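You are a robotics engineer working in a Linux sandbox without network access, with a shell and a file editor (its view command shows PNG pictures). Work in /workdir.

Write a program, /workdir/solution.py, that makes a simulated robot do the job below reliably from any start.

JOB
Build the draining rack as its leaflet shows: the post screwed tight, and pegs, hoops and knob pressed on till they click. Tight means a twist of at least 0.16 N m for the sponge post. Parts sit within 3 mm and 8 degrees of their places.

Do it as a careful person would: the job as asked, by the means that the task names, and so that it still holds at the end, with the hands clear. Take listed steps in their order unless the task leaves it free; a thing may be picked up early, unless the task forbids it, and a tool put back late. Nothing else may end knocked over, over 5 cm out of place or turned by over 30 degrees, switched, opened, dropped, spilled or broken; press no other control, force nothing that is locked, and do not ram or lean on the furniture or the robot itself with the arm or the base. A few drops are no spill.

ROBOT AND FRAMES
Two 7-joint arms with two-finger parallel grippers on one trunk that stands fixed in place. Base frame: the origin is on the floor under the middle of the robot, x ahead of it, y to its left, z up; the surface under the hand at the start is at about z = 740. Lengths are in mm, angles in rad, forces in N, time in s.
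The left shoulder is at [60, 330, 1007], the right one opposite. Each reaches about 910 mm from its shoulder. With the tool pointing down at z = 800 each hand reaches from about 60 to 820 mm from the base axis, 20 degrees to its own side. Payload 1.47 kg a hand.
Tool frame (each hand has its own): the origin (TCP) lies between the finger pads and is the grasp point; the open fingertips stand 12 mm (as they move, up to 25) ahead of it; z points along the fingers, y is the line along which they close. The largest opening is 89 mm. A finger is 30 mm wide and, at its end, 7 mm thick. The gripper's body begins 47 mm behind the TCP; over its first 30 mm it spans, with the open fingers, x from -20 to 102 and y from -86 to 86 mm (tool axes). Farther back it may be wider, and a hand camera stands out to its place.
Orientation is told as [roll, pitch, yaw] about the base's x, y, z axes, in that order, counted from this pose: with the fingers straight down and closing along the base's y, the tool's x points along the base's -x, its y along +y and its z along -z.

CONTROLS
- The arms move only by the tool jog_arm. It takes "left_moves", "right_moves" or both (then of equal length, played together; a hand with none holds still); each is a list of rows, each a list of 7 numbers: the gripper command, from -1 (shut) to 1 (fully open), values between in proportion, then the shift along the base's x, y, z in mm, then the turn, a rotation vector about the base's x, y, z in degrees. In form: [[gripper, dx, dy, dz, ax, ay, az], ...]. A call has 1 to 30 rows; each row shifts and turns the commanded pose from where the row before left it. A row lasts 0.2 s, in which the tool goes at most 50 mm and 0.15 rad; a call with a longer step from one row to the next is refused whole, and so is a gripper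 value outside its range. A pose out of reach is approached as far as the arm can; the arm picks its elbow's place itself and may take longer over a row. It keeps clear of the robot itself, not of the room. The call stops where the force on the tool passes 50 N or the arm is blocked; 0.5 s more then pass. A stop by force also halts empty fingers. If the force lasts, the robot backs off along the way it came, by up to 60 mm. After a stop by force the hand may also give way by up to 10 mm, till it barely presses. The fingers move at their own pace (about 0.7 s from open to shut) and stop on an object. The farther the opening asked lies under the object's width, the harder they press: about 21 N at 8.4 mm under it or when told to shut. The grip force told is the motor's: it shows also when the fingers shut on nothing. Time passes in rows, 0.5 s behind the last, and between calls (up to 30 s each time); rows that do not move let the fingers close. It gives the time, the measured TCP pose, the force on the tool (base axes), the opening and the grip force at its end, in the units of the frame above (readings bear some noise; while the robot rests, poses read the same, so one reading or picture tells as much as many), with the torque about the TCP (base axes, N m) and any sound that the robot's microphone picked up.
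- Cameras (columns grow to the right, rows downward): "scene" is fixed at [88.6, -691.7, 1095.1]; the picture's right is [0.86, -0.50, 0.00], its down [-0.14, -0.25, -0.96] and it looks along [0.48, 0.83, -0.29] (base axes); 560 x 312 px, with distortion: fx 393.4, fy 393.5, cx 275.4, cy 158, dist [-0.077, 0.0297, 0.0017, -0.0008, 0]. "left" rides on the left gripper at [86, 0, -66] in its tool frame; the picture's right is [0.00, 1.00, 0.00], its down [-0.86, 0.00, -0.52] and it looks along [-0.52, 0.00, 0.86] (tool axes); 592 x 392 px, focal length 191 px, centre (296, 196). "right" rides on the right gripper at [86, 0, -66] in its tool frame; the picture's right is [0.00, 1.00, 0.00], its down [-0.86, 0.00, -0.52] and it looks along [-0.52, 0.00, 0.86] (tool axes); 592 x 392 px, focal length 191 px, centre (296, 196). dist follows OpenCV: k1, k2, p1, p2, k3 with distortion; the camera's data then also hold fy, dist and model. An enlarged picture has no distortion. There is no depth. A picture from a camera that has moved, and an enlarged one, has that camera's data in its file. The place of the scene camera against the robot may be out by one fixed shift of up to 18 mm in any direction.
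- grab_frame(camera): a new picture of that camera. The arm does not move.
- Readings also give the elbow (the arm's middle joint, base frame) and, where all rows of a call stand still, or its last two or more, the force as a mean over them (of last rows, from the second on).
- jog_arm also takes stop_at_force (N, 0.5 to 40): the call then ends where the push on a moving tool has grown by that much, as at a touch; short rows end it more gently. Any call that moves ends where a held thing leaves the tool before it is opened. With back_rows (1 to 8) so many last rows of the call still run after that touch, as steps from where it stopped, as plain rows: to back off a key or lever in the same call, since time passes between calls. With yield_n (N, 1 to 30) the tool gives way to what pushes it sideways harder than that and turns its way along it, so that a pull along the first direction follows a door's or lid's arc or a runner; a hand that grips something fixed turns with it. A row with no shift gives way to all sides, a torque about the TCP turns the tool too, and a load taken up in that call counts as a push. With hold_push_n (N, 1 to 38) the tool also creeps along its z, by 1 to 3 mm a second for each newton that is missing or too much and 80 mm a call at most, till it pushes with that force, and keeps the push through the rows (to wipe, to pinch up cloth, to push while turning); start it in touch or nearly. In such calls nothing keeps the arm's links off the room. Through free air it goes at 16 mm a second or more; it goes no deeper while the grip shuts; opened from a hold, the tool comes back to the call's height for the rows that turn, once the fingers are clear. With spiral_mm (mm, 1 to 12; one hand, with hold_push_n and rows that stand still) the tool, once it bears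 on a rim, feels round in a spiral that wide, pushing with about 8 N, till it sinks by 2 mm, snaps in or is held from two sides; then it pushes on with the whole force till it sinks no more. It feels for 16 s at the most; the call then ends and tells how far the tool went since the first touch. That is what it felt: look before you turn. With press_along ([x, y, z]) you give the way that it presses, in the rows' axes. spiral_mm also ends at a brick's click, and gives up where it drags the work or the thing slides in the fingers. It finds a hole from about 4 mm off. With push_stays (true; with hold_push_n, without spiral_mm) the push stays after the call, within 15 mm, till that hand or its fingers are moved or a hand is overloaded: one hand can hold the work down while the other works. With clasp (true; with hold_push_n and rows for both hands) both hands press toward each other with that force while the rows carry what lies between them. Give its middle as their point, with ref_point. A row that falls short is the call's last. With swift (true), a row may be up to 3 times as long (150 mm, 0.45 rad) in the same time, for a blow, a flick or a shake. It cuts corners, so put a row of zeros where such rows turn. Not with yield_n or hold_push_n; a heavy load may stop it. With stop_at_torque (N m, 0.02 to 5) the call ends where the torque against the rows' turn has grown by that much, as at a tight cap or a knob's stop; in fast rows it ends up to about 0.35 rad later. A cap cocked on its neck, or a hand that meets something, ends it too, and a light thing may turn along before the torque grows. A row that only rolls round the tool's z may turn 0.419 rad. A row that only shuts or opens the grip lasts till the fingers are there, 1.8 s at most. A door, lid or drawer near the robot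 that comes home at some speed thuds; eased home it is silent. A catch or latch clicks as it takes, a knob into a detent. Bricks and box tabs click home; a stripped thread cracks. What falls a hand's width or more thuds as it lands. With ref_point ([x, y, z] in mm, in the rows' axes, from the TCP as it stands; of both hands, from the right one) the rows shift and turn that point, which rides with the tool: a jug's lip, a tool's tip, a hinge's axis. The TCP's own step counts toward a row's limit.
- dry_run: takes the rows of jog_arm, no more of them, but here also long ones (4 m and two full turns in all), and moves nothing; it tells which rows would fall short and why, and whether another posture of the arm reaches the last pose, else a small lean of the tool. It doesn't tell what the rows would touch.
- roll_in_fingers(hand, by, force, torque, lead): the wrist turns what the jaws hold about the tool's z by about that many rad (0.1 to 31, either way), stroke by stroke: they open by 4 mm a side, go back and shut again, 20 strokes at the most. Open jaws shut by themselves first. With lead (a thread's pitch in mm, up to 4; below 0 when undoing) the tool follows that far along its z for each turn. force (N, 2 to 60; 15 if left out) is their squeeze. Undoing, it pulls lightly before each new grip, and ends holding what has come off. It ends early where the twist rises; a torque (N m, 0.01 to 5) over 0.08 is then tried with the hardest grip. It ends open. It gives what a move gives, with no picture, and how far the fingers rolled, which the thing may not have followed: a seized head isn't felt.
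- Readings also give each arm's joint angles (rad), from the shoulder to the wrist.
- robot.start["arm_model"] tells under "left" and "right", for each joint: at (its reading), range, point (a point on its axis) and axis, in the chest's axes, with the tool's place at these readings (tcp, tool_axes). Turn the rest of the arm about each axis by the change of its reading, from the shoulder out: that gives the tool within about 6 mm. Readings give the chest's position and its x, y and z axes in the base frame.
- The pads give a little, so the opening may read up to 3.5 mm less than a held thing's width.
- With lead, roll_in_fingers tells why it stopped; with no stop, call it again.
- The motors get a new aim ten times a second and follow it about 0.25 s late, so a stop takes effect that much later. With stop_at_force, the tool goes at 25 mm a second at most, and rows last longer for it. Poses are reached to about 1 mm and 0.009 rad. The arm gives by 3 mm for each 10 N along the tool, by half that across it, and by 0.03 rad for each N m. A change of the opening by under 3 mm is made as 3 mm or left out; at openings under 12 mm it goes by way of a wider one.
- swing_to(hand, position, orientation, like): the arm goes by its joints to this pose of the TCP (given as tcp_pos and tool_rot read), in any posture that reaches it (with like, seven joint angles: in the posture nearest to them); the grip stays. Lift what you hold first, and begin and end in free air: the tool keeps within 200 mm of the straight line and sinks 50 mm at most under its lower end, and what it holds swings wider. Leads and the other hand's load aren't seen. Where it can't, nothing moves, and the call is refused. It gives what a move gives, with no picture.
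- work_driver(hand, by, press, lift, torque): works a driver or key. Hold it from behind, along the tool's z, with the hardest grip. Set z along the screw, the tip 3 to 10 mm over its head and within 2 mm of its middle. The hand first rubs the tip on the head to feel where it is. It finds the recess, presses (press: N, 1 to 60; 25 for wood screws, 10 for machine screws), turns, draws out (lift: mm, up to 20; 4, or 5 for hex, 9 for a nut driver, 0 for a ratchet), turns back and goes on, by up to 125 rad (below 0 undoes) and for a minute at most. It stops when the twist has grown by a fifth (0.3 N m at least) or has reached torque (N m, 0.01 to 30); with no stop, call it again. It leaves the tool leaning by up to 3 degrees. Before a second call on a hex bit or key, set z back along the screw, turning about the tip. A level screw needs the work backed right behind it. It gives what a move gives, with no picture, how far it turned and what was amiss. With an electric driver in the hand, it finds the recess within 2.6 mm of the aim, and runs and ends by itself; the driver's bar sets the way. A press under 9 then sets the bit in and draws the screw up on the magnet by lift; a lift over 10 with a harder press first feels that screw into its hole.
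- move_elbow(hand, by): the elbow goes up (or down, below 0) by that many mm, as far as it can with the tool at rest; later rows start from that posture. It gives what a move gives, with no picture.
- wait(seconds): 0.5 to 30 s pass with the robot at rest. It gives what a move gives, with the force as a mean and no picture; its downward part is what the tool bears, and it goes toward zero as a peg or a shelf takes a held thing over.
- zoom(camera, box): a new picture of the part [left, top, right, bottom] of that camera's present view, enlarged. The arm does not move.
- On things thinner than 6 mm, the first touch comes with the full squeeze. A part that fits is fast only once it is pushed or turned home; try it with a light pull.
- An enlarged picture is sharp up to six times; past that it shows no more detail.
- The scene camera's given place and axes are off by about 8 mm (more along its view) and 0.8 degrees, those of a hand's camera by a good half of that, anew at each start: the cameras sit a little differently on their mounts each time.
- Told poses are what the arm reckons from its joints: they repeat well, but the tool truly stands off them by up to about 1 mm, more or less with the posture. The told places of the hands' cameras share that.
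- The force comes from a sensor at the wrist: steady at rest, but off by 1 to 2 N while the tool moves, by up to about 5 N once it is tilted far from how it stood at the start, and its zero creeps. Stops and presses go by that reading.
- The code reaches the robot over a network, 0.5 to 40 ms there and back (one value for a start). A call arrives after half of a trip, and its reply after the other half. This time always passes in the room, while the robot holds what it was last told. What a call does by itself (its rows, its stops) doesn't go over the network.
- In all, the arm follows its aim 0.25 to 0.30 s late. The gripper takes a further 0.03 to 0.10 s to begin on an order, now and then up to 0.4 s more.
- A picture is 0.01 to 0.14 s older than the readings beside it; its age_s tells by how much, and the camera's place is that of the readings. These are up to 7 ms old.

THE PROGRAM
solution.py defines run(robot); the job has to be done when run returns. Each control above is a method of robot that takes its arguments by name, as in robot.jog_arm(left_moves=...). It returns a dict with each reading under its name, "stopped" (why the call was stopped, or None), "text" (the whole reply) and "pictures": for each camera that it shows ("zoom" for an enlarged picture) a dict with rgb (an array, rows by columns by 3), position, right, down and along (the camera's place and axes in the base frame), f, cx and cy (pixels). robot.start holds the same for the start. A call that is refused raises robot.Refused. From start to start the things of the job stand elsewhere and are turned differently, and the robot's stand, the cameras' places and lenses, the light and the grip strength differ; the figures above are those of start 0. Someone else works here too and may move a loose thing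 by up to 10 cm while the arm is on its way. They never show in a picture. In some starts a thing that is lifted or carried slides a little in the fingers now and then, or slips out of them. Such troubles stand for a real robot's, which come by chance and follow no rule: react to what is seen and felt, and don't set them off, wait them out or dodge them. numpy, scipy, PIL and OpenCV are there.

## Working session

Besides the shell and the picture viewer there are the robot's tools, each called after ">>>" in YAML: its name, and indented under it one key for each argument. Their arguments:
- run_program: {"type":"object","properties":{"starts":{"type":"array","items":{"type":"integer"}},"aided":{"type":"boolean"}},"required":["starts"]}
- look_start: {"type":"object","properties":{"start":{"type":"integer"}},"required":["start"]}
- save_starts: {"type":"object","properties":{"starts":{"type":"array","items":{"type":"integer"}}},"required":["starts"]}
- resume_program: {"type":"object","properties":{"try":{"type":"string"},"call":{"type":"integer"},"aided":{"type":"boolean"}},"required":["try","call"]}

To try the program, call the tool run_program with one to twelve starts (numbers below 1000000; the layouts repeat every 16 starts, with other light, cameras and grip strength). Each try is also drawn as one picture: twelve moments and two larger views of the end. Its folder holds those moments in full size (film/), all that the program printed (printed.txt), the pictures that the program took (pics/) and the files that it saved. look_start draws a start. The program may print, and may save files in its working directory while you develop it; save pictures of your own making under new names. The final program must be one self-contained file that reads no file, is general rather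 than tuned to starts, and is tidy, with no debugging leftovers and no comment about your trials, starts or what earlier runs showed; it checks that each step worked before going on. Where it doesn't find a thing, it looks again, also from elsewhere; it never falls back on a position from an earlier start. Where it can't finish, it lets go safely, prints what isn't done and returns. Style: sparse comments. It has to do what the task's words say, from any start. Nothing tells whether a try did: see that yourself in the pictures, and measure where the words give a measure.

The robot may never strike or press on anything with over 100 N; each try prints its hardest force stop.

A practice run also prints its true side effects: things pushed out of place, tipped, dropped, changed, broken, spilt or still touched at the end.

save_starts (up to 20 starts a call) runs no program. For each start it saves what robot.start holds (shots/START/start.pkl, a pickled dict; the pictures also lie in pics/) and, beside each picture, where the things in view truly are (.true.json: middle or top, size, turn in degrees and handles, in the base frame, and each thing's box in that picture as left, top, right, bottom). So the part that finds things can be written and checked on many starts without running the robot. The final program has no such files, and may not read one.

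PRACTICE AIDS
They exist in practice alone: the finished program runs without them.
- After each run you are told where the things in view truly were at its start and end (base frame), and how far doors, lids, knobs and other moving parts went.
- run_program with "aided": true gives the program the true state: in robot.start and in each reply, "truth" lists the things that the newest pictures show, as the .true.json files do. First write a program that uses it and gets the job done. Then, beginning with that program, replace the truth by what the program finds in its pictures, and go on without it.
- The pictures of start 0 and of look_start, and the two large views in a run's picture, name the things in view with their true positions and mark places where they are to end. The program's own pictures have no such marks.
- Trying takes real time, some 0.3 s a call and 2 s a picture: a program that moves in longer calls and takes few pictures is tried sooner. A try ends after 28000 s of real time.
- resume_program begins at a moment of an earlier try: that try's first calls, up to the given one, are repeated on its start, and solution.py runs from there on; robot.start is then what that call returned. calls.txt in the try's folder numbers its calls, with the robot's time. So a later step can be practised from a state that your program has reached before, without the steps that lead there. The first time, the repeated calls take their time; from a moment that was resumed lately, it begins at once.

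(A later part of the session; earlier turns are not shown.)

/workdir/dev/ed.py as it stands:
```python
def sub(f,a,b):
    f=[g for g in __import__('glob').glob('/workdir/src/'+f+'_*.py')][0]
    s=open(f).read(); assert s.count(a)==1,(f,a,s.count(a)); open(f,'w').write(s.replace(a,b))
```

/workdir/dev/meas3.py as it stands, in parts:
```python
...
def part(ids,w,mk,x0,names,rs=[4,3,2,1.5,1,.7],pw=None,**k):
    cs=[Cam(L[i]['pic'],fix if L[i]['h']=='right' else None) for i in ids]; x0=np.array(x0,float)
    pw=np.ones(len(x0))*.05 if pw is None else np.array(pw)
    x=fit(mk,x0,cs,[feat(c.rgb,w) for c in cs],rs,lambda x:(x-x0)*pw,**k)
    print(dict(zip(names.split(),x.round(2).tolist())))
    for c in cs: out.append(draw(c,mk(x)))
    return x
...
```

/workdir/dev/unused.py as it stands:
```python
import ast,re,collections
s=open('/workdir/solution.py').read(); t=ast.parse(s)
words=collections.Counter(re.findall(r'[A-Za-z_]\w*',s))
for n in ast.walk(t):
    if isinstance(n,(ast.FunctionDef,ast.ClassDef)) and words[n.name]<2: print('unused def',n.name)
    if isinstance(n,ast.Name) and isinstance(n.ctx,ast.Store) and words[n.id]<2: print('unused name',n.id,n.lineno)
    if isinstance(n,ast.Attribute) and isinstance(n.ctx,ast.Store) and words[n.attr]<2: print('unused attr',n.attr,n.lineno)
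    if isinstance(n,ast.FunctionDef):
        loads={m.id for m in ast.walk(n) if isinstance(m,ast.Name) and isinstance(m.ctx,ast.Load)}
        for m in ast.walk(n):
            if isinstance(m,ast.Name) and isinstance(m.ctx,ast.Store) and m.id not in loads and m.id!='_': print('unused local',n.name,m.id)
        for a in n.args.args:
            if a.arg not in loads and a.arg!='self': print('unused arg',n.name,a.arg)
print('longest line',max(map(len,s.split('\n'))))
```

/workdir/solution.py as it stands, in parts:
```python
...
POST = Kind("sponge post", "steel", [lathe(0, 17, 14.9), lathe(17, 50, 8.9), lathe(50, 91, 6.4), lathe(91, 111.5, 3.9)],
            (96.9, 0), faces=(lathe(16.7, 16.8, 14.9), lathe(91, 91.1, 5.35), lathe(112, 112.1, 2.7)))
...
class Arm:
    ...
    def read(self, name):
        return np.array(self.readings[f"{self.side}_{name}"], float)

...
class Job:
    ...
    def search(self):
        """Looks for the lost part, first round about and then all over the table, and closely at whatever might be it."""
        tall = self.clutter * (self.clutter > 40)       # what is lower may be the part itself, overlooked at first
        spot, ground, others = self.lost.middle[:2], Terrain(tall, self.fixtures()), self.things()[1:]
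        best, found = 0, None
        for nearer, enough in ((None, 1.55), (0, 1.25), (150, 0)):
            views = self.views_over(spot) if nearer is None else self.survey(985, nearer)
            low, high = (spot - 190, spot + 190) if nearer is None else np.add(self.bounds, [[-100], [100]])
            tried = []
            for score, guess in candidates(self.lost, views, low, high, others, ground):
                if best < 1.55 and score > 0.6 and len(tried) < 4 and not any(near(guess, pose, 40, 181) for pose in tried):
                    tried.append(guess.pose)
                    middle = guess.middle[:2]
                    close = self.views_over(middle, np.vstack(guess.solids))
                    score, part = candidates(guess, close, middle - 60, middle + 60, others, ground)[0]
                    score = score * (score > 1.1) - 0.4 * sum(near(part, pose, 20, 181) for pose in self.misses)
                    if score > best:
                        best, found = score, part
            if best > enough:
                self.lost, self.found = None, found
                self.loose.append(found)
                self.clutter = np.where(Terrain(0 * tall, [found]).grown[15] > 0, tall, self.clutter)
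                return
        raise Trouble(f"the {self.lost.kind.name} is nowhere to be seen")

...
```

```bash
cd /workdir && sed -n 360,715p src/h_job.py
```

```text
        def best(without=()):
            terrain = Terrain(self.clutter, [thing for thing in things if thing not in without])
            with suppress(NoRoom):
                return self.planner.best(self.arms, tools, openings, terrain, *stages)

        choice = best()
        if choice:
            return choice
        move = self.clearing([tools.reshape(-1, 4, 4)[:, :3, 3].mean(0)], self.loose, best)
        if move:
            self.carry(move)
        raise NoRoom(f"the {move.part.kind.name} was in the way" if move else "there is no room for the hand")

    def make_room(self, part):
        """Rakes a part out of a place where it can't be gripped, or draws the base away from the leaflet."""
        ground = Terrain(self.clutter, [thing for thing in self.things(part) if thing.pose[2, 3] < TABLE + 50])
        stroke = self.planner.stroke(part, self.terrain(part), ground)
        offset = part.middle - self.base[:3, 3]
        if stroke and (offset[0] < 81 or norm(stroke[2]) > 30):
            arm, tool, way = stroke
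            self.employ(arm, 0)
            self.planner.failed.append((arm, tool))
            self.travel(arm, tool)
            self.lose(part)
            if arm.move(tool, 15, stop_at_force=2):
                arm.move(shift(z=-1) @ arm.pose)
            arm.move(shift(*way) @ arm.pose, 12, stop_at_force=10)
            arm.move(shift(*-3 * unit(way) + 2 * Z) @ arm.pose)
            self.find_rack()
        elif offset[0] > 0 and norm(offset) < 260 and self.base[0, 3] > self.leaflet.pose[0, 3] - 145:
            front = -np.sign(self.base[0, 1])
            self.draw([(x, 59 * front) for x in (-49, 0, 25, 50)], 45 * front * self.base[:3, 1], -1.5)
            self.lose(part)
        else:
            self.park()
            self.lose(part)
            self.misses.append(part.pose)
            raise Trouble(f"no {part.kind.name} is within reach")

    def draw(self, spots, way, lift):
        """Hooks the shut fingertips behind an edge of the base, this far over one of some spots on its floor, and draws it along."""
        before = self.base
        tools = np.array([alike(PEG, before @ shift(*spot, FLOOR)) for spot in spots]) @ FINGERTIPS[0]
        arm, tool = self.reach(self.things(), tools, (0,), shift(z=13), shift(*16 * unit(way) + 13 * Z))
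        self.employ(arm, 0)
        self.travel(arm, shift(z=60) @ tool)
        if self.sight_rack(arm.look(apply(self.base, RING_TOP[0]), 130)):
            arm.move(shift(z=8) @ self.base @ inv(before) @ tool, stop_at_force=5)
            arm.lower(12, 2, 1)
            arm.move(shift(z=lift) @ arm.pose)
            arm.move(shift(*way + 14 * unit(way)) @ arm.pose, 12, stop_at_force=18)
            arm.move(shift(*unit(way) * -5) @ arm.pose)
            self.base = shift(*way) @ self.base
        self.find_rack()

    def pick(self, move):
        """Takes the part, unless a close look shows that the move has to be planned anew."""
        arm, part, grip, expected = move.arm, move.part, move.grip, move.part.pose
        self.employ(arm, grip.gap)
        self.travel(arm, shift(z=40) @ move.pick @ shift(z=-50), shift(z=55) @ move.pick)
        if not self.sight_part(arm, part):
            self.lose(part)
            return False
        tool = part.pose @ inv(expected) @ move.pick
        if norm((tool - move.pick)[:3, 3]) > 6 or norm(turn_between(tool, move.pick)) > 0.12:
            return False
        self.travel(arm, tool @ BACK)
        self.planner.failed.append((arm, tool))
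        end = tool if move.goal is None else move.goal @ grip.pose
        if not (np.isfinite(arm.strain(np.array([tool, end]), self.terrain(part), -np.inf)).all()
                and arm.reaches(np.concatenate([arm.line(tool), self.route(arm, end), [end]]))):
            self.planner.failed.append((arm, end))
            return False
        self.found = None
        if arm.move(tool @ BACK, 3, stop_at_force=7) or arm.move(tool, 3, stop_at_force=7):
            raise Trouble(f"the fingers met something on the way to the {part.kind.name}")
        miss = (inv(arm.pose) @ tool)[:3, 3] * (1, 0, 1)
        arm.grip(0)
        if not -4.5 < arm.opening - grip.width < 3 + 0.3 * abs(grip.skew):
            self.misses += [part.pose] * (arm.opening < 1.5)
            self.lose(part)
            arm.grip(grip.gap)
            raise Trouble(f"the fingers did not shut on the {part.kind.name}")
        if part.astray and (arm.move(shift(z=3) @ arm.pose @ BACK, 5, stop_at_force=9) or arm.move(shift(z=45) @ arm.pose, 9, stop_at_force=9)):
            arm.grip(grip.gap)
            self.lose(part)
            raise Trouble(f"the {part.kind.name} is caught under something")
        self.planner.failed.pop()
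        self.loose.remove(part)
        self.move, self.hold = move, shift(*miss) @ inv(grip.pose)
        return True

    def release(self, arm):
        self.check_load()
        arm.grip(max(self.move.grip.width + 14, arm.opening + 10))
        self.hold = None
        arm.move(arm.pose @ BACK)

    def put_down(self, arm, rest):
        kind = self.move.part.kind
        self.travel(arm, rest @ inv(self.hold))
        self.sight_load(arm.look(apply(arm.pose @ self.hold, part_skin(kind)), 25))
        arm.move(shift(z=10) @ rest @ inv(self.hold), stop_at_force=7)
        arm.lower(20, 3)
        self.release(arm)
        self.loose.append(Part(kind, rest))

    def set_aside(self):
        """Puts what the hand holds on a free piece of table: the way it rests, or else the way it is held."""
        kind, terrain, grip = self.move.part.kind, self.terrain(), self.move.grip
        held = Part(kind, self.busy.pose @ self.hold)
        level = shift(*-held.middle[:2], TABLE - np.vstack(held.solids)[:, 2].min()) @ held.pose
        spots = terrain.free_spots(self.area, self.base[:2, 3] - (170, 0), 3)
        anyhow = np.array([shift(*spot, z) @ turn(Z, np.arange(0, 360, 30)) @ level for spot in spots for z in (0, 8)])
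        for rests in (np.array([alike(kind, rest) for rest in self.rests(kind, terrain, kind.tilts)]), anyhow):
            with suppress(NoRoom):
                arm, tool = self.planner.best([self.busy], rests @ inv(self.hold), (grip.width, grip.gap), terrain, shift(z=3))
                self.put_down(arm, tool @ self.hold)
                if rests is anyhow:
                    self.lose(self.loose[-1])
                return
        raise Trouble(f"there is no place to put the {kind.name}")

    def peek(self, arm, tool, seat):
        """Sights the rack from where a hand that is turned like this has a seat in the middle of its picture."""
        spot = apply(self.base @ seat.pose, seat.entry * Z)
        self.travel(arm, shift(*(spot - apply(tool @ LENS, 190 * Z))) @ tool, shift(z=50) @ tool)
        view = arm.look(spot[None], 80)
        if not self.sight_rack(view):
            return False
        for under in self.rack():
            if under.kind in (PEG, POST) and norm(under.pose[:2, 3] - spot[:2]) < 10:
                hidden = view.hand() | view.cover(placed(view.tool @ self.hold, seat.kind.solids), 3)
                pin = Outline(view, under.kind.solids[-1:], None, lambda x: shift(*x) @ under.pose, hidden)
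                x, quality = fit([pin], (1.2, 1.2), (2.5, 1.5, 1))
                self.base = shift(*x * (quality > 0.5)) @ self.base
        return True

    def insert(self, arm, seat):
        """Brings the held part to its seat and feels its way in."""
        def aim(above=0.0):
            return shift(z=above) @ self.base @ seat.pose @ heading @ inv(self.hold)

        def height():
            self.check_load()
            return (arm.pose - aim() + self.base)[2, 3] - TABLE

        def check_room():
            self.planner.best([arm], aim(1), (self.move.grip.width, self.move.grip.gap), self.terrain(), STILL)

        def line_up():
            for _ in range(3):
                self.travel(arm, aim(seat.entry + 10))
                arm.move(aim(seat.entry + 10), stop_at_force=7)
                self.check_load()
                seen = self.sight_load(arm.look(apply(arm.pose @ self.hold, part_skin(seat.kind)), 15))
                if not seen or seat.kind is POST and (angle_between(aim()[:3, 2], -Z) > 4 or abs(self.hold[0, 3]) > 3):
                    raise Trouble(f"the {seat.kind.name} has shifted between the fingers")
                if norm((arm.pose - aim(seat.entry + 10))[:3, 3]) < 5:
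                    break
                check_room()

        def poke(offset):
            for above in (6, 4):
                arm.move(offset @ aim(seat.entry + above))
            arm.lower(seat.entry + 7, 2.5)
            touch = height()
            arm.bear(8, touch + 3)
            if seat.click or seat.kind is POST:
                return height() < seat.entry - (0.5 if touch - height() > 3.5 else 4.2)
            return height() < 3

        heading = inv(self.base @ seat.pose) @ self.move.goal
        if seat.kind is POST:
            self.travel(arm, aim(seat.entry + 10))
            before = arm.pose
            arm.jog(arm.rolls(2.6))
            heading = heading @ turn(Z, np.degrees(turn_between(before, arm.pose)[2]))
        for pokes in (7, 7, len(POKES)):
            if not self.peek(arm, aim(), seat):
                self.find_rack()
                check_room()
                self.peek(arm, aim(), seat)
            for offset in POKES[:pokes]:
                line_up()
                if poke(offset):
                    return
                arm.move(shift(z=seat.entry + 8 - height()) @ arm.pose)
        self.planner.failed.append((arm, aim()))
        raise Trouble(f"the {seat.kind.name} does not go onto its seat")

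    def press(self, seat):
        """Presses a part home with the shut fingertips, by way of what sits on it."""
        def top():
            return self.base @ upper.pose @ shift(z=upper.kind.height)

        upper = max((other for other in self.fitted if norm((other.pose - seat.pose)[:2, 3]) < 1), key=STEPS.index)
        before = top()
        arm, tool = self.reach(self.things(), alike(PEG, before)[:, None] @ FINGERTIPS, (0,), shift(z=12))
        self.employ(arm, 0)
        self.travel(arm, shift(z=30) @ tool)
        self.check_rack(arm, apply(self.base @ seat.pose, part_skin(seat.kind)), 55)
        arm.move(shift(z=8) @ top() @ inv(before) @ tool, 2, stop_at_force=7)
        arm.lower(14, 2.5)
        arm.bear(34, 12)

    def press_all(self):
        """Presses the parts that click, the latest first, until the click comes that is missing or was heard to pop out."""
        seats = [seat for seat in self.fitted[::-1] if seat.click]
        for seat in seats[:1] + seats:
            if not self.sits(seat):
                return
            self.press(seat)
            if self.clicks_due() <= 0:
                return
        self.unheard += self.clicks_due()

    # ------------------------------------------------------------ the post

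    def draw_near(self, seat):
        """If no hand can get to a seat, even from its resting posture: hooks the ring and draws the base in."""
        place = self.base @ seat.pose
        offset = min(((arm.pivots[0] - place[:3, 3]) * (1, 1, 0) for arm in self.arms), key=norm)
        ways = [(arm, grip) for arm in self.arms for grip in GRIPS[seat.kind] if grip.fits]
        if norm(offset) < 640 or np.isfinite(self.planner.options(seat.kind, [place], self.terrain(*self.loose), ways)[0]).any():
            return False
        if self.busy:
            self.park()
        else:
            self.draw([RING], unit(offset) * max(norm(offset) - 676, 16), 1.2)
        return True

    def screw(self, arm):
        """Runs the post down its thread by rolling the wrist, with a fresh grip for each stroke."""
        for stroke in range(7):
            before = arm.twist(arm.pose[:3, 3])
            arm.jog(arm.rolls(-2.7), hold_push_n=5)
            self.check_load()
            place = arm.pose[:3, 3]
            if stroke == 6 or stroke > 2 and arm.twist(place) - before > 0.06:
                return
            arm.grip(30)
            arm.move(shift(z=3) @ arm.pose)
            arm.jog(arm.rolls(2.7))
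            arm.move(frame(arm.pose[:3, :3], place))
            arm.grip(0)

    def tighten(self, seat):
        """Turns the post by its knurled foot until the wrist feels the twist; tells whether it has."""
        shaft = Part(replace(POST, solids=POST.solids[2:]), self.base @ seat.pose)
        things = [thing for thing in self.things() if thing.kind is not POST] + [shaft]
        tools, middle = alike(POST, shaft.pose)[:, None] @ np.array([grip.pose for grip in FOOT_GRIPS]), shaft.pose[:3, 3]
        arm, tool = self.reach(things, tools, (30, 44), STILL, about(middle, -20), about(middle, -40))
        self.employ(arm, 44)
        self.travel(arm, shift(z=20) @ tool @ shift(z=-30), tool)
        self.check_rack(arm, np.vstack(shaft.solids), 55)
        tool, middle = self.base @ seat.pose @ inv(shaft.pose) @ tool, (self.base @ seat.pose)[:3, 3]
        self.travel(arm, tool)
        if arm.move(tool, stop_at_force=7):
            self.planner.failed.append((arm, tool))
            raise Trouble("the fingers met something on the way to the post's foot")
        idle, twists = arm.twist(middle), [0.0, 0.0]
        arm.grip(0)
        while len(twists) < 20 and twists[-1] < TWIST:
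            arm.move(about(middle, -2.2) @ arm.pose, 2)
            twists.append(arm.twist(middle) - idle)
        arm.grip(44)
        return twists[-1] > TWIST or np.mean(twists[-6:]) > 0.8 * TWIST

    # ------------------------------------------------------------ one step, and all of them

    def fill(self, seat):
        """Makes one move towards filling a seat."""
        parts = [part for part in self.loose if part.kind is seat.kind]
        if not parts:
            self.lost = Part(seat.kind, self.base)
            return
        if self.busy and self.busy.contorted:
            self.park()
        astray = [part for part in parts if part.astray]
        if not astray and self.draw_near(seat):
            return
        parts = astray or parts
        move = self.choose(parts, seat)
        if move:
            self.carry(move, seat)
        else:
            self.make_room(parts[0])

    def carry(self, move, seat=None):
        if self.pick(move):
            if move.final:
                self.mount(move.arm, seat)
            elif move.goal is None:
                self.set_aside()
            else:
                self.put_down(move.arm, move.goal)

    def mount(self, arm, seat):
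        self.insert(arm, seat)
        if seat.kind is POST:
            self.screw(arm)
            self.tight = False
        if seat.click and self.clicks_due() >= 0:
            arm.bear(26, 10)
        self.release(arm)
        self.fitted.append(seat)

    def do(self, seat):
        troubles, self.planner.failed = 0, []
        for _ in range(48):
            try:
                self.rise()
                if self.hold is not None:
                    self.set_aside()
                elif self.lost:
                    self.search()
                elif seat not in self.fitted:
                    self.fill(seat)
                elif self.clicks_due() > 0:
                    self.press_all()
                elif self.sits(seat):
                    if seat.kind is not POST or self.tight:
                        return
                    self.tight = self.tighten(seat)
            except Trouble as trouble:
                print(f"{seat.kind.name}: {trouble}")
                troubles += 1
                if troubles > 11:
                    break
        raise Trouble(f"the {seat.kind.name} could not be fitted")

    def let_go(self):
        """Ends with both hands empty and clear, whatever has happened."""
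        for _ in range(3):
            try:
                if self.hold is not None:
                    self.set_aside()
                self.park()
                return
            except Trouble as trouble:
                print(f"While letting go: {trouble}")


def run(robot):
    job, todo = Job(robot), STEPS + [seat for seat in STEPS if seat.kind is TIP]    # the tips sit loosely, so they get a last look
    try:
        job.get_bearings()
        while todo:
            job.do(todo[0])
            todo = [seat for seat in STEPS if seat not in job.fitted + todo] + todo[1:]
        print("The rack is built" + (", but not every part was heard to click." if job.unheard else "."))
    except Exception as trouble:
        print(f"Stopped: {trouble}. Not done:", ", ".join(seat.kind.name for seat in STEPS if seat is todo[0] or seat not in job.fitted))
    finally:
        job.let_go()
```

```bash
cd /workdir && cat src/g_plan.py src/f_terrain.py
```

```text
# ---------------------------------------------------------------- ways to hold and to move a part

PAD = 15.5
STILL, BACK = np.eye(4), shift(z=-15)


@dataclass(eq=False)
class Grip:
    pose: np.ndarray        # of the tool, in the part's frame
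    centre: np.ndarray      # between the pads: x along them, y across them, z along the part
    width: float
    price: float
    fits: bool              # whether the part can be fitted in this grip
    skew: float = 0.0       # degrees by which the shutting fingers have to swing the part round
    play: float = 14.0      # how much wider than the part the fingers open

    @property
    def gap(self):
        return self.width + self.play

    def on(self, poses):
        return about((poses @ self.centre)[..., :3, 3], self.skew) @ poses @ self.pose


def make_grip(lean, corner, out, height, width, heading=0, side=1, price=0.0, fits=True):
    """The tool leans by lean from the part's axis; the pads' upper (1) or lower (-1) corner is at this height and this far out from it."""
    pose = (turn(Z, heading) @ shift(out, 0, height) @ turn(Y, -lean) @ frame(np.diag([side, -side, -1]), 0)
            @ shift(-side * corner * PAD, 0, -fingertip(width)))
    centre = turn(Z, heading) @ shift(z=height - corner * 5)
    return Grip(pose, centre, width, price + 0.008 * min(lean, 45) + 0.15 * (side < 0), fits)


def from_above(height, width, headings=(0,), leans=(0, 15, 30, 45), **more):
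    return [make_grip(lean, -1, -PAD * (1 - 0.85 * lean / 45) * np.cos(np.radians(lean)), height, width, heading, side, **more)
            for lean in leans for side in ((1, -1) if lean else (1,)) for heading in headings]


def from_aside(middle, bite, width, leans, headings=(0,), **more):
    """Grips on a lying part: the pads meet it about a middle height and reach down past its axis by bite."""
    grips = []
    for lean in leans:
        corner = 1 if lean <= 90 else -1
        slope = np.tan(np.radians(min(lean, 180 - lean, 89)))
        height = middle + corner * min(PAD, bite * (slope - 1 / slope) / 2)
        grips += [make_grip(lean, corner, bite, height, width, heading, side, **more) for heading in headings for side in (1, -1)]
    return grips


def hoop_grips():
    """On the bar and a little way into one bend, so that the hoop can't swing; a lying hoop is taken by a leg."""
    grips = [make_grip(lean, -1, 0.32 * lean - 25.5, 66 - 0.3 * lean, 5.7, 90, side) for lean in (0, 15, 30, 45) for side in (1, -1)]
    grips.append(make_grip(0, -1, -5.5, 66, 5.7, 90))
    for grip in grips:
        grip.centre = turn(Z, 90) @ shift(z=75)
    legs = from_aside(44, 4, 5.7, (45, 60, 90), range(-30, 31, 15), fits=False)
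    return grips + carried(legs, shift(y=35)) + carried(legs, shift(y=-35))


def carried(grips, pose):
    return [replace(grip, pose=pose @ grip.pose, centre=pose @ grip.centre, fits=False) for grip in grips]


def skewed(grips, *plays):
    return [replace(grip, skew=side * skew, play=play, price=grip.price + skew / 20, fits=False)
            for grip in grips for skew, play in zip((22, 45), plays) for side in (-1, 1)]


def shallow(*places):
    """Grips with just the fingertips, at places (height, width) along a part that lies among other things."""
    return [grip for middle, width in places for grip in from_aside(middle, 2.5, width, (55, 90, 125), price=1.5, fits=False)]


def tumbling(kind, width):
    """Grips with which a short part is turned a quarter, from either end to its side or back."""
    grips = [make_grip(lean, -1, min(width / 2 - 0.3 - 2 * PAD * np.cos(np.radians(lean)), -3), 0.3, width, side=side, price=0.5, fits=False)
             for lean, side in ((54, 1), (36, -1))]
    return grips + carried(grips, kind.overturn)


GRIPS = {
    PEG: from_aside(45, 7, 13.4, (45, 55, 65, 75)) + from_aside(45, 7, 13.4, (30, 90, 110, 135, 150), fits=False)
    + skewed(from_aside(50, 7, 13.4, (55, 70, 120, 135)), 26, 63) + from_above(38, 13.6) + shallow((8, 26.4), (34, 14), (58, 12.8)),
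    TIP: from_above(3, 18.5) + from_aside(11, 7, 18.5, (60, 75)) + from_aside(9, 7, 18.5, (90, 120), fits=False)
    + tumbling(TIP, 18.5) + shallow((9, 18.5)) + from_above(10, 18.5, leans=(0, 30), price=1.5),
    HOOP: hoop_grips(),
    POST: from_above(54, 12.7, leans=(0,)) + from_above(54, 12.7, leans=(15, 30), fits=False) + shallow((33, 17.7))
    + from_aside(44, 9, 17.7, (30, 45, 55, 65, 75, 90, 110, 135, 150), fits=False) + skewed(from_aside(45, 9, 17.7, (45, 65, 120, 140)), 36, 62),
    DISH: from_above(3, 60) + tumbling(DISH, 60) + from_above(8, 60, leans=(0, 30), price=1.5),
    HANGER: from_above(2.5, 46.8, range(0, 60, 15), (0, 15, 30)) + tumbling(HANGER, 46.8),
    KNOB: from_above(8, 21, leans=(0, 15, 30)) + tumbling(KNOB, 21) + shallow((10, 21)),
    BEAKER: from_above(55, 58) + from_aside(60, 10, 58, (45, 60)) + from_aside(25, 10, 58, (90, 120, 135), fits=False),
    DIVIDER: from_above(81, 15.5, range(0, 90, 15), (0, 15, 30)) + from_aside(98, 11, 15.5, (30, 45, 55), fits=False)
    + from_aside(94, 6, 15.5, (75, 90), fits=False),
}
FOOT_GRIPS = from_above(6.5, 30, leans=(32, 40))
FINGERTIPS = np.array([make_grip(lean, -1, -2 if lean else -PAD, 0, 0).pose for lean in (0, 15, 30)])


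def alike(kind, pose):
    """The poses in which a part of this kind looks as it does in the given one."""
    count = kind.folds or 24
    return pose @ turn(Z, np.arange(count) * 360 / count)


def pinches(kind, count, dice):
    """Random lines along which a part can be pinched, across its round pieces or from end to end: frames (y along it) and width."""
    for solid in kind.solids:
        rings = solid.reshape(2, -1, 3)
        start, end = rings.mean(1)
        length, radius = norm(end - start), norm(rings - rings.mean(1, keepdims=True), axis=2).mean()
        if len(solid) > 8 and length > 6:
            axes = frame(Rotation.align_vectors([end - start], [Z])[0].as_matrix(), start) @ turn(Z, dice.uniform(0, 360, count))
            yield axes @ shifts(np.outer(dice.uniform(2, length - 2, count), Z)), 2 * radius
    if kind.ends and kind.height < 25:
        places = np.outer(dice.uniform(0, np.max(kind.solids[0][:, 0]) - 3, count), X) + kind.height / 2 * Z
        yield turn(Z, dice.uniform(0, 360, count)) @ shifts(places) @ turn(X, 90), kind.height


class Planner:
    def __init__(self, arms):
        self.arms, self.failed = arms, []

    def costs(self, arm, poses, openings, terrain, cant=1.0):
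        """What it costs to bring the hand to each of these tool poses; cant limits how far its jaws may be from level."""
        cost = np.full(len(poses), np.inf)
        lean = angle_between(poses[:, :3, 2], -Z)
        able = np.flatnonzero((lean < 77) & (abs(poses[:, 2, 1]) < cant) & (norm(arm.wrist(poses) - arm.pivots[0], axis=1) < STRETCH + 10))
        if len(able):
            cost[able] = terrain.crowding(arm, poses[able], openings) + (lean[able] / 70) ** 4
        for other, pose in self.failed:
            cost += 2 * (other is arm) * (norm((poses - pose)[:, :3, 3], axis=1) < 110) * (norm(turn_between(pose, poses), axis=1) < 0.3)
        return cost

    def best(self, arms, tools, openings, terrain, *stages):
        """The arm and the tool pose, out of some, for which all stages of a motion come cheapest."""
        tools = tools.reshape(-1, 4, 4)
        costs = np.tile(angle_between(tools[:, :3, 2], -Z) / 20, (len(arms), 1))
        for arm, cost in zip(arms, costs):
            for stage in stages:
                cost += self.costs(arm, stage @ tools, openings, terrain)
                if np.isfinite(cost).any():
                    cost[np.isfinite(cost)] += arm.strain(stage @ tools[np.isfinite(cost)], terrain)
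        if not np.isfinite(costs).any():
            raise NoRoom("there is no room for the hand")
        side, index = np.unravel_index(costs.argmin(), costs.shape)
        return arms[side], tools[index]

    def options(self, kind, poses, terrain, ways):
        """For each of a part's poses and each way (arm, grip) to hold it: the least cost, and the tool's pose for it."""
        variants = np.array([alike(kind, pose) for pose in poses])
        tools = np.array([np.concatenate([grip.on(variants[:1]), variants[1:] @ grip.pose]) for _, grip in ways])
        cost = np.array([self.costs(arm, tool.reshape(-1, 4, 4), (grip.width, grip.gap), terrain, 0.15).reshape(tool.shape[:2])
                         for (arm, grip), tool in zip(ways, tools)])
        for arm in self.arms:
            chosen = np.isfinite(cost) & np.array([other is arm for other, _ in ways])[:, None, None]
            if chosen.any():
                cost[chosen] += arm.strain(tools[chosen], terrain)
        best = cost.argmin(2)[..., None, None, None]
        return cost.min(2).T, np.swapaxes(np.take_along_axis(tools, best, 2)[:, :, 0], 0, 1)

    def plan(self, part, terrain, busy, seat=None, rests=()):
        """The first move on the cheapest way to a part's seat, by way of rests on the table if need be; without a seat, to a rest."""
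        ways = [(arm, grip) for arm in self.arms for grip in GRIPS[part.kind]
                if grip.fits or len(rests) and not (grip.skew and part.astray)]
        cost, tools = self.options(part.kind, [part.pose, *rests] + [seat] * (seat is not None), terrain, ways)
        togo = np.zeros(len(cost) - 1)
        if seat is not None:
            cost[-1, [not grip.fits for _, grip in ways]] = togo[:-1] = np.inf
        legs = cost[:, None] + cost[None, 1:] + [2 + grip.price + 0.3 * (arm is not busy) for arm, grip in ways]
        leg = legs.min(2)
        for _ in range(3):
            togo = np.minimum(togo, (leg[1:] + togo).min(1))
        stop = np.argmin(leg[0] + togo)
        way = legs[0, stop].argmin()
        arm, grip = ways[way]
        return Move(leg[0, stop] + togo[stop], part, arm, grip, tools[0, way], tools[stop + 1, way] @ inv(grip.pose), stop == len(rests))

    def improvise(self, part, terrain):
        """The best of many random grips for lifting a part out of a tight place, if any of them fits."""
        dice, points, moves = np.random.default_rng(len(self.failed)), skin(part.solids, 2 + part.kind.height / 30), []
        count = 60000 // (len(part.kind.solids) + 1)
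        middle, weight = apply(part.pose, core(part.kind).mean(0)), 0.1 if part.kind is POST else 0.02
        for centres, width in pinches(part.kind, count, dice):
            centres = part.pose @ centres @ turn(Y, dice.uniform(0, 360, count))
            out, bite, tip = dice.uniform(-13, 13, count), dice.uniform(2.5, 10, count), fingertip(width)
            tools, openings = centres @ shifts(np.c_[out, 0 * out, bite - tip]), (round(width), round(width + 8))
            price = weight * norm(centres[:, :3, 3] - middle, axis=1) - 0.15 * bite + 0.03 * abs(out) + 3 * abs(tools[:, 2, 1])
            for arm in self.arms:
                cost = price + self.costs(arm, tools, openings, terrain, 0.6)
                best = np.argsort(cost)[:min(300, np.isfinite(cost).sum())]
                x, y, z = np.moveaxis(apply(inv(tools[best]), points), -1, 0)
                best = best[~((abs(x) < PAD + 2) & (z < tip + 1.5) & (abs(y) > width / 2 + 1.2) | (z < -34)).any(1)]
                if len(best):
                    cost = cost[best] + terrain.crowding(arm, tools[best] @ BACK, openings) + arm.strain(tools[best], terrain)
                    tool, centre = tools[best[cost.argmin()]], centres[best[cost.argmin()]]
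                    grip = Grip(inv(part.pose) @ tool, inv(part.pose) @ centre, width, 0, False, play=8)
                    moves.append(Move(cost.min(), part, arm, grip, tool, None, False))
        return min((move for move in moves if np.isfinite(move.cost)), key=lambda move: move.cost, default=None)

    def stroke(self, part, terrain, ground):
        """How the shut fingertips can rake a part towards more room, if they can: the arm, its first pose and the way."""
        dice, count, surface = np.random.default_rng(len(self.failed)), 30000, skin(part.solids, 4)
        top = max(surface[norm((surface - part.middle)[:, :2], axis=1) < 15, 2], default=surface[:, 2].max())
        ways = np.arange(0, 71, 5)[:, None, None] * spin(np.outer(np.arange(24) * np.pi / 12, Z))[:, 0]
        points = apply(part.pose, core(part.kind))
        stuck = (ground.depth((points + ways[:, :, None])[..., None, :], 0) > 2).mean(2)
        gain = terrain.room(part.middle + ways, top + 15) - 0.1 * ways[..., 0]
        gain = np.where(np.maximum.accumulate(stuck) < stuck[0] + 0.04, gain - gain[0], 0)
        pick = dice.integers(24, size=count)
        ways, gain = ways[gain.argmax(0), np.arange(24)][pick], gain.max(0)[pick]
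        rear = ((part.middle - points) @ unit(ways).T).max(0)
        behind, down = dice.uniform(0.4 * rear, rear + 10), dice.uniform(2, 16, count)
        tools = join(np.c_[np.zeros((count, 3)), dice.uniform(-1.1, 1.1, (count, 2)), dice.uniform(-np.pi, np.pi, count)])
        corners = apply(tools, box((-14.5, 14.5), (-6, 6), [fingertip(0)]))
        tools[:, :3, 3] = part.middle * (1, 1, 0) + np.outer(top - down, Z) - unit(ways) * behind[:, None]
        tools[:, :3, 3] -= corners[np.arange(count), corners[..., 2].argmin(1)]
        ways, strokes = ways + unit(ways) * np.maximum(behind - rear, 0)[:, None], []
        for arm in self.arms:
            cost = np.where(gain > 5, -0.25 * gain - 0.4 * down, np.inf)
            for share in np.linspace(0, 1, 5):
                free = np.isfinite(cost)
                cost[free] += self.costs(arm, shifts(share * ways[free]) @ tools[free], (0,), terrain) / 3
            best = np.argsort(cost)[:min(100, np.isfinite(cost).sum())]
            if len(best):
                cost = cost[best] + arm.strain(tools[best], terrain) + arm.strain(shifts(ways[best]) @ tools[best], terrain)
                strokes.append((cost.min(), arm, tools[best[cost.argmin()]], ways[best[cost.argmin()]]))
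        return min((stroke for stroke in strokes if np.isfinite(stroke[0])), key=lambda stroke: stroke[0], default=[None])[1:]


@dataclass(eq=False)
class Move:
    cost: float
    part: Part
    arm: Arm
    grip: Grip
    pick: np.ndarray        # the tool's pose for taking the part
    goal: np.ndarray        # the part's pose at the end; None if any free place will do
    final: bool             # whether that is its seat
# ---------------------------------------------------------------- what is in the way

MAP_LOW, MAP_HIGH, MAP_STEP = np.array([200.0, -760.0]), np.array([1000.0, 760.0]), 2.0
MARGINS = (2, 5, 9, 15, 22)


def clutter_map(views, parts, front):
    """Heights of the things that are no part of the job: the space that no view shows to be empty."""
    solids = [solid for part in parts for solid in part.solids]
    filled, weight = volume(views, "thing", MAP_LOW, MAP_HIGH, 32, [view.hand() | view.cover(solids, 3) for view in views])
    full = np.uint8((filled > 0.8) & (weight > 1.5))
    full[:, :max(0, int((front - MAP_LOW[0]) / CELL))] = 0      # there the table ends
    layer, heights = cv2.morphologyEx(full[:5].min(0), cv2.MORPH_OPEN, np.ones((4, 4), np.uint8)), np.zeros_like(full[0])
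    for level, cells in enumerate(full):
        layer = cv2.morphologyEx(cells, cv2.MORPH_OPEN, np.ones((3, 3), np.uint8)) & cv2.dilate(layer, disc(1))
        heights[layer > 0] = (level + 1) * CELL
    heights = cv2.resize(heights, None, fx=CELL / MAP_STEP, fy=CELL / MAP_STEP, interpolation=cv2.INTER_NEAREST)
    return heights * (Terrain(0 * heights, parts).grown[15] == 0)


def skin(solids, spacing):
    """Points spread over the faces of some solids."""
    points = []
    for solid in solids:
        for corners in solid[ConvexHull(solid).simplices]:
            count = int(norm(corners - corners[[1, 2, 0]], axis=1).max() / spacing * 1.5) + 1
            i, j = np.triu_indices(count + 1)
            points.append(np.c_[i, j - i, count - j] @ corners / count)
    points = np.vstack(points)
    points = points[np.argsort(-norm(points - points.mean(0), axis=1))]
    return points[np.unique(np.round(points / spacing), axis=0, return_index=True)[1]]


@lru_cache(None)
def hand_skin(*openings):
    """Points on the fingers and on the rest of the hand, at these openings."""
    return (skin([s for opening in openings for s in finger_solids(opening)], 4),
            skin(gripper_solids(max(openings))[4:] + WRIST, 11))


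class Terrain:
    """A map of heights above the table."""

    def __init__(self, clutter, parts):
        solids = [solid for part in parts for solid in (placed(part.pose, RELIEF) if part.kind is BASE else part.solids)]
        top = np.zeros_like(clutter)
        for solid in sorted(solids, key=lambda s: s[:, 2].max()):
            corners = np.int32(np.round((solid[:, :2] - MAP_LOW)[:, ::-1] / MAP_STEP * 8))
            cv2.fillConvexPoly(top, cv2.convexHull(corners), int(np.clip(round(solid[:, 2].max() - TABLE), 0, 255)), shift=3)
        self.top = np.maximum(top, clutter)
        self.grown = {margin: cv2.dilate(self.top, disc(margin / MAP_STEP)) for margin in (0, *MARGINS)}
        self.grown["wrist"] = cv2.dilate(self.grown[22], np.ones((43, 43), np.uint8))

    def cells(self, points):
        cells = np.int32((points[..., :2] - MAP_LOW) / MAP_STEP + 0.5).clip(0, np.array(self.top.shape) - 1)
        return cells[..., 0], cells[..., 1]

    def depth(self, points, margin):
        """How far the deepest point lies under the top of whatever is within the margin of it."""
        return (self.grown[margin][self.cells(points)] + (TABLE - points[..., 2])).max(-1)

    def room(self, points, level):
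        """How far each point is from whatever rises above a level, up to a hand's width."""
        return np.minimum(cv2.distanceTransform(np.uint8(self.top < level - TABLE), cv2.DIST_L2, 3)[self.cells(points)] * MAP_STEP, 80)

    def crowding(self, arm, poses, openings):
        """A cost for each tool pose that grows as the room around the hand shrinks; infinite if it would touch."""
        cost = np.where(self.depth(arm.wrist(poses)[:, None], "wrist") < -52, 0, np.inf)
        for near, wide, price, step in ((2, 5, np.inf, 12), *zip(MARGINS, MARGINS[1:], (np.inf, 2.0, 0.6, 0.25), (1,) * 4)):
            free = np.isfinite(cost)
            fingers, body = (apply(poses[free], points[::step]) for points in hand_skin(*openings))
            cost[free] += np.where((self.depth(fingers, near) > -0.5) | (self.depth(body, wide) > -near - 2), price, 0)
        return cost

    def free_spots(self, area, near, count, avoid=()):
        """Places within the hull of some points that have room around them and are far from some others, the best first."""
        inside = cv2.fillConvexPoly(np.zeros_like(self.top), cv2.convexHull(np.int32((area - MAP_LOW)[:, ::-1] / MAP_STEP)), 1)
        room = cv2.distanceTransform(np.uint8(self.top == 0) & cv2.dilate(inside, disc(20)), cv2.DIST_L2, 3) * MAP_STEP
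        places = np.moveaxis(np.indices(room.shape), 0, -1) * MAP_STEP + MAP_LOW
        for spot in avoid:
            room = np.minimum(room, np.maximum(norm(places - spot[:2], axis=2) / 2.5, 1))
        score = np.minimum(room, 80) - 0.05 * norm(places - near, axis=2)
        spots = []
        for _ in range(count):
            spots.append(places[np.unravel_index(score.argmax(), score.shape)])
            score[norm(places - spots[-1], axis=2) < 90] = -np.inf
        return spots
```

```bash
cd /workdir && python3 - <<'E'
exec(open('/workdir/dev/ed.py').read())
sub('h', "score = score * (score > 1.1) - 0.4", "score = score * (score > (1.0 if part.kind is POST else 1.1)) - 0.4")
E
./build.sh && python3 dev/unused.py; md5sum solution.py; awk 'length>150' solution.py | wc -l; sed -n 60,135p src/e_find.py; sed -n 190,245p src/e_find.py; sed -n 55,80p src/d_vision.py
```

```text
2029 lines
unused def run
longest line 149
b7ee584adea8d72e2084be6df13c34da  solution.py
0

def moved(pose, centre):
    """The pose as a function of a small shift and a turn about a centre."""
    return lambda x: shift(*centre) @ nudge(x) @ shift(*-centre) @ pose


def refine(part, views, hidden, reaches=(6, 4, 2, 1)):
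    """The part's pose as its outline shows it, and the share of the outline that agrees."""
    place = moved(part.pose, part.middle)
    spread = (6, 6, 0, 0, 0, 0.15 if part.kind.folds or part.pose[2, 2] ** 2 < 0.9 else 0)
    x, quality = fit([Outline(view, part.kind.solids, part.kind.colour, place, mask) for view, mask in zip(views, hidden)],
                     np.multiply((1.5, 1.5, 1, 0.05, 0.05, 0.05), len(views)) if part.askew else spread, reaches)
    return place(x), quality


def restarts(part):
    """More poses to start a fit from: the glints and the shadow of the steel post catch its outline a little way off."""
    along = part.pose[:3, 2] * (1, 1, 0) + 0.7 * X * (part.astray and part.pose[2, 2] > 0.99)
    steps = [a * along + b * np.cross(Z, along) for a in (0, -8, 8) for b in (0, -5, 5) if a or b]
    return [replace(part, pose=shift(*step) @ part.pose) for step in steps if part.kind is POST and norm(step) > 2]


def screens(views, part, others):
    """For each view, the pixels in which the hand or another part may hide this part's outline."""
    masks = []
    for view in views:
        eye = view.pose[:3, 3]
        front = [o for o in others if o.kind in KIT and (o.kind.colour == part.kind.colour or norm(o.middle - eye) < norm(part.middle - eye) + 10)]
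        masks.append(view.hand() | view.cover([solid for other in front for solid in other.solids], 1 + view.f / 150))
    return masks


def overlap(a, b):
    corners = [np.vstack([s for s in part.solids])[:, :2] for part in (a, b)]
    return cv2.intersectConvexConvex(*(cv2.convexHull(np.float32(c)) for c in corners))[0] > 60


def in_sight(part, views):
    return np.mean([view.contains(view.project(part.middle)) for view in views])


def locate(kind, views, low, high, others, count, tilts, least):
    """Up to count parts of a kind that lie within a patch of table, apart from the other parts."""
    hidden = [view.hand() for view in views]
    fits = []
    for score, pose in guesses(kind, tilts, views, hidden, low, high):
        part = Part(kind, pose)
        if len(fits) < 2 * count + 4 and not any(overlap(part, other) for other in others):
            part.pose, quality = refine(part, views, screens(views, part, others))
            fits.append((score + quality, part))
    found = []
    for score, part in sorted(fits, key=lambda pair: -pair[0] - 0.4 * in_sight(pair[1], views)):
        if score > least and not any(overlap(part, other) for other in others + found):
            found.append(part)
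    return found[:count]


def colour_test(kind, views, others, ground):
    """A function that tells for points in space how much the views that see them show this kind's colour there."""
    images = []
    for view in views:
        image = view.shows(kind.colour)
        weight = 1.0 - view.hand()
        for other in others:
            if other.kind in KIT:
                weight *= np.where(view.cover(other.solids, 1), image * (other.kind.colour != kind.colour), 1)
            elif kind.colour == "steel":        # the leaflet's print resembles its glints
                weight *= 1 - 0.8 * view.cover(other.solids)
        images.append(np.pad(np.float32(np.dstack([image * weight, weight]))[1:-1, 1:-1], ((1, 1), (1, 1), (0, 0))))

    def shown(points):
        colour, weight = np.moveaxis(sum(sample(image, view.project(points)) for view, image in zip(views, images)), -1, 0)
        missing = np.maximum(3 - weight, 0)
        return (colour + UNSEEN * missing) / (weight + missing) - np.clip(ground.depth(points[..., None, :], 0) / 10 - 0.3, 0, 1)

    return shown

def true_turn(part, view, hidden):
    """The part's pose, turned to where its marks lie on edges."""
    poses = part.pose @ turn(Z, wrap(part.kind.turns(0, 2), 360 / part.kind.folds))
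    return max(poses, key=lambda pose: contrast(part.kind.marks, pose, view, hidden))


def right_way(part, view, hidden):
    """From -1 to 1: how much the end that faces the camera speaks for the part's lying this way round, and not the other."""
    for sign, pose in ((1, part.pose), (-1, part.pose @ part.kind.overturn)) if part.kind.ends else ():
        details, height, least = part.kind.ends
        if unit(apply(inv(pose), view.pose[:3, 3]) - height * Z)[2] * (1 if height else -1) > 0.35:
            pose, quality = refine(replace(part, pose=pose), [view], [hidden], (3, 2, 1))
            shown = max(contrast(details, turned, view, hidden) for turned in pose @ turn(Z, part.kind.turns(0, 4)))
            return sign * np.clip(shown - least, -1, 1) * (quality > 0.4)
    return 0


def spill(part, view, hidden):
    """How much a view shows a part's colour well outside its outline."""
    outline = Outline(view, part.kind.solids, None, lambda x: part.pose, hidden)
    _, pixels, normals = outline.trace(None)
    return sample(np.float32(view.shows(part.kind.colour) * (hidden == 0)), pixels + 14 * outline.scale * normals).mean() if len(pixels) else 0


def rate(part, views, others):
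    """Refines a part's pose and tells how well its outline, its surroundings and its ends agree with the views."""
    hidden = screens(views, part, others)
    part.pose = refine(part, views, hidden, (3, 2, 1))[0]
    return np.mean([refine(part, [view], [mask], (2, 1))[1] - 0.7 * spill(part, view, mask) + 0.1 * right_way(part, view, mask)
                    for view, mask in zip(views, hidden)])


def candidates(expected, views, low, high, others, ground):
    """Where a part may be, as expected or lying anyhow: scores up to about 2 and parts, the best first."""
    def score(part):
        outline, points = rate(part, views, others), apply(part.pose, core(kind))
        doubt = 0.07 * part.askew + 0.3 * (1 - in_sight(part, views)) + 0.5 * ramp(-support.depth(points, 9), 10, 30)
        return outline + shown(points[None]).mean() - doubt

    kind, support = expected.kind, Terrain(ground.top, others)
    shown = colour_test(kind, views, others, ground)
    parts = strays(kind, shown, low, high) + [Part(kind, expected.pose, True)]
    parts += [rest for part in parts for rest in laid_flat(part, ground)] + locate(kind, views, low, high, others, 3, kind.tilts, 0.5)
    parts += restarts(expected)
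    if kind.ends:
        parts += [replace(part, pose=part.pose @ kind.overturn) for part in parts]
    scores = {part: score(part) for part in parts}
    for rest in sorted((part for part in parts if not part.askew), key=scores.get)[-3:]:
        scores.update((part, score(part)) for part in restarts(rest))
    flat = [part.pose for part in scores if not part.askew]
    return [(scores[part], part) for part in sorted(scores, key=scores.get, reverse=True)
            if not (part.askew and any(near(part, pose, 3.5, 10) for pose in flat))]


def find_base(views, low, high):
        rgb = self.smooth / np.float32(self.arm.white) + 0.03
        light, chroma = rgb.mean(2), np.log(rgb[..., ::2] / rgb[..., 1:2])
        depth = norm(chroma, axis=2)

        def hue(nominal, tolerance):
            return ramp(angle_between(unit(chroma), unit(np.array(nominal))), tolerance + 10, tolerance)

        if colour in HUES:
            return hue(HUES[colour], 25 if colour == "blue" else 10) * ramp(depth / norm(HUES[colour]), 0.2, 0.5)
        if colour == "grey":
            return ramp(light, 0.8, 0.68) * ramp(depth, 0.5, 0.3)
        ground = cv2.medianBlur(np.uint8(np.clip(light * 150, 0, 255)), 2 * int(self.f / (8 if colour == "black" else 20)) + 1) / 150
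        if colour == "black":
            return ramp(light, 0.65, 0.45) * ramp(depth, 0.5, 0.3) * ramp(light / (ground + 0.01), 0.98, 0.78)
        grain = ramp(cv2.GaussianBlur(abs(light - ground) / (ground + 0.05), (0, 0), self.f / 160), 0.02, 0.08)
        if colour == "steel":
            glow = cv2.GaussianBlur(light, (0, 0), 2)
            return grain * ramp(cv2.dilate(depth, disc(2)), 0.35, 0.22) * np.maximum(ramp(glow, 0.5, 0.65), ramp(glow / (ground + 0.01), 1.05, 1.25))
        return np.maximum(ramp(light, 0.6, 0.45), np.maximum(grain, ramp(depth, 0.2, 0.35)) * (1 - hue((0.5, -0.85), 15) * ramp(depth, 0.1, 0.2)))


def disc(radius):
    return cv2.getStructuringElement(cv2.MORPH_ELLIPSE, (2 * int(radius) + 1,) * 2)


def sample(image, pixels):
```

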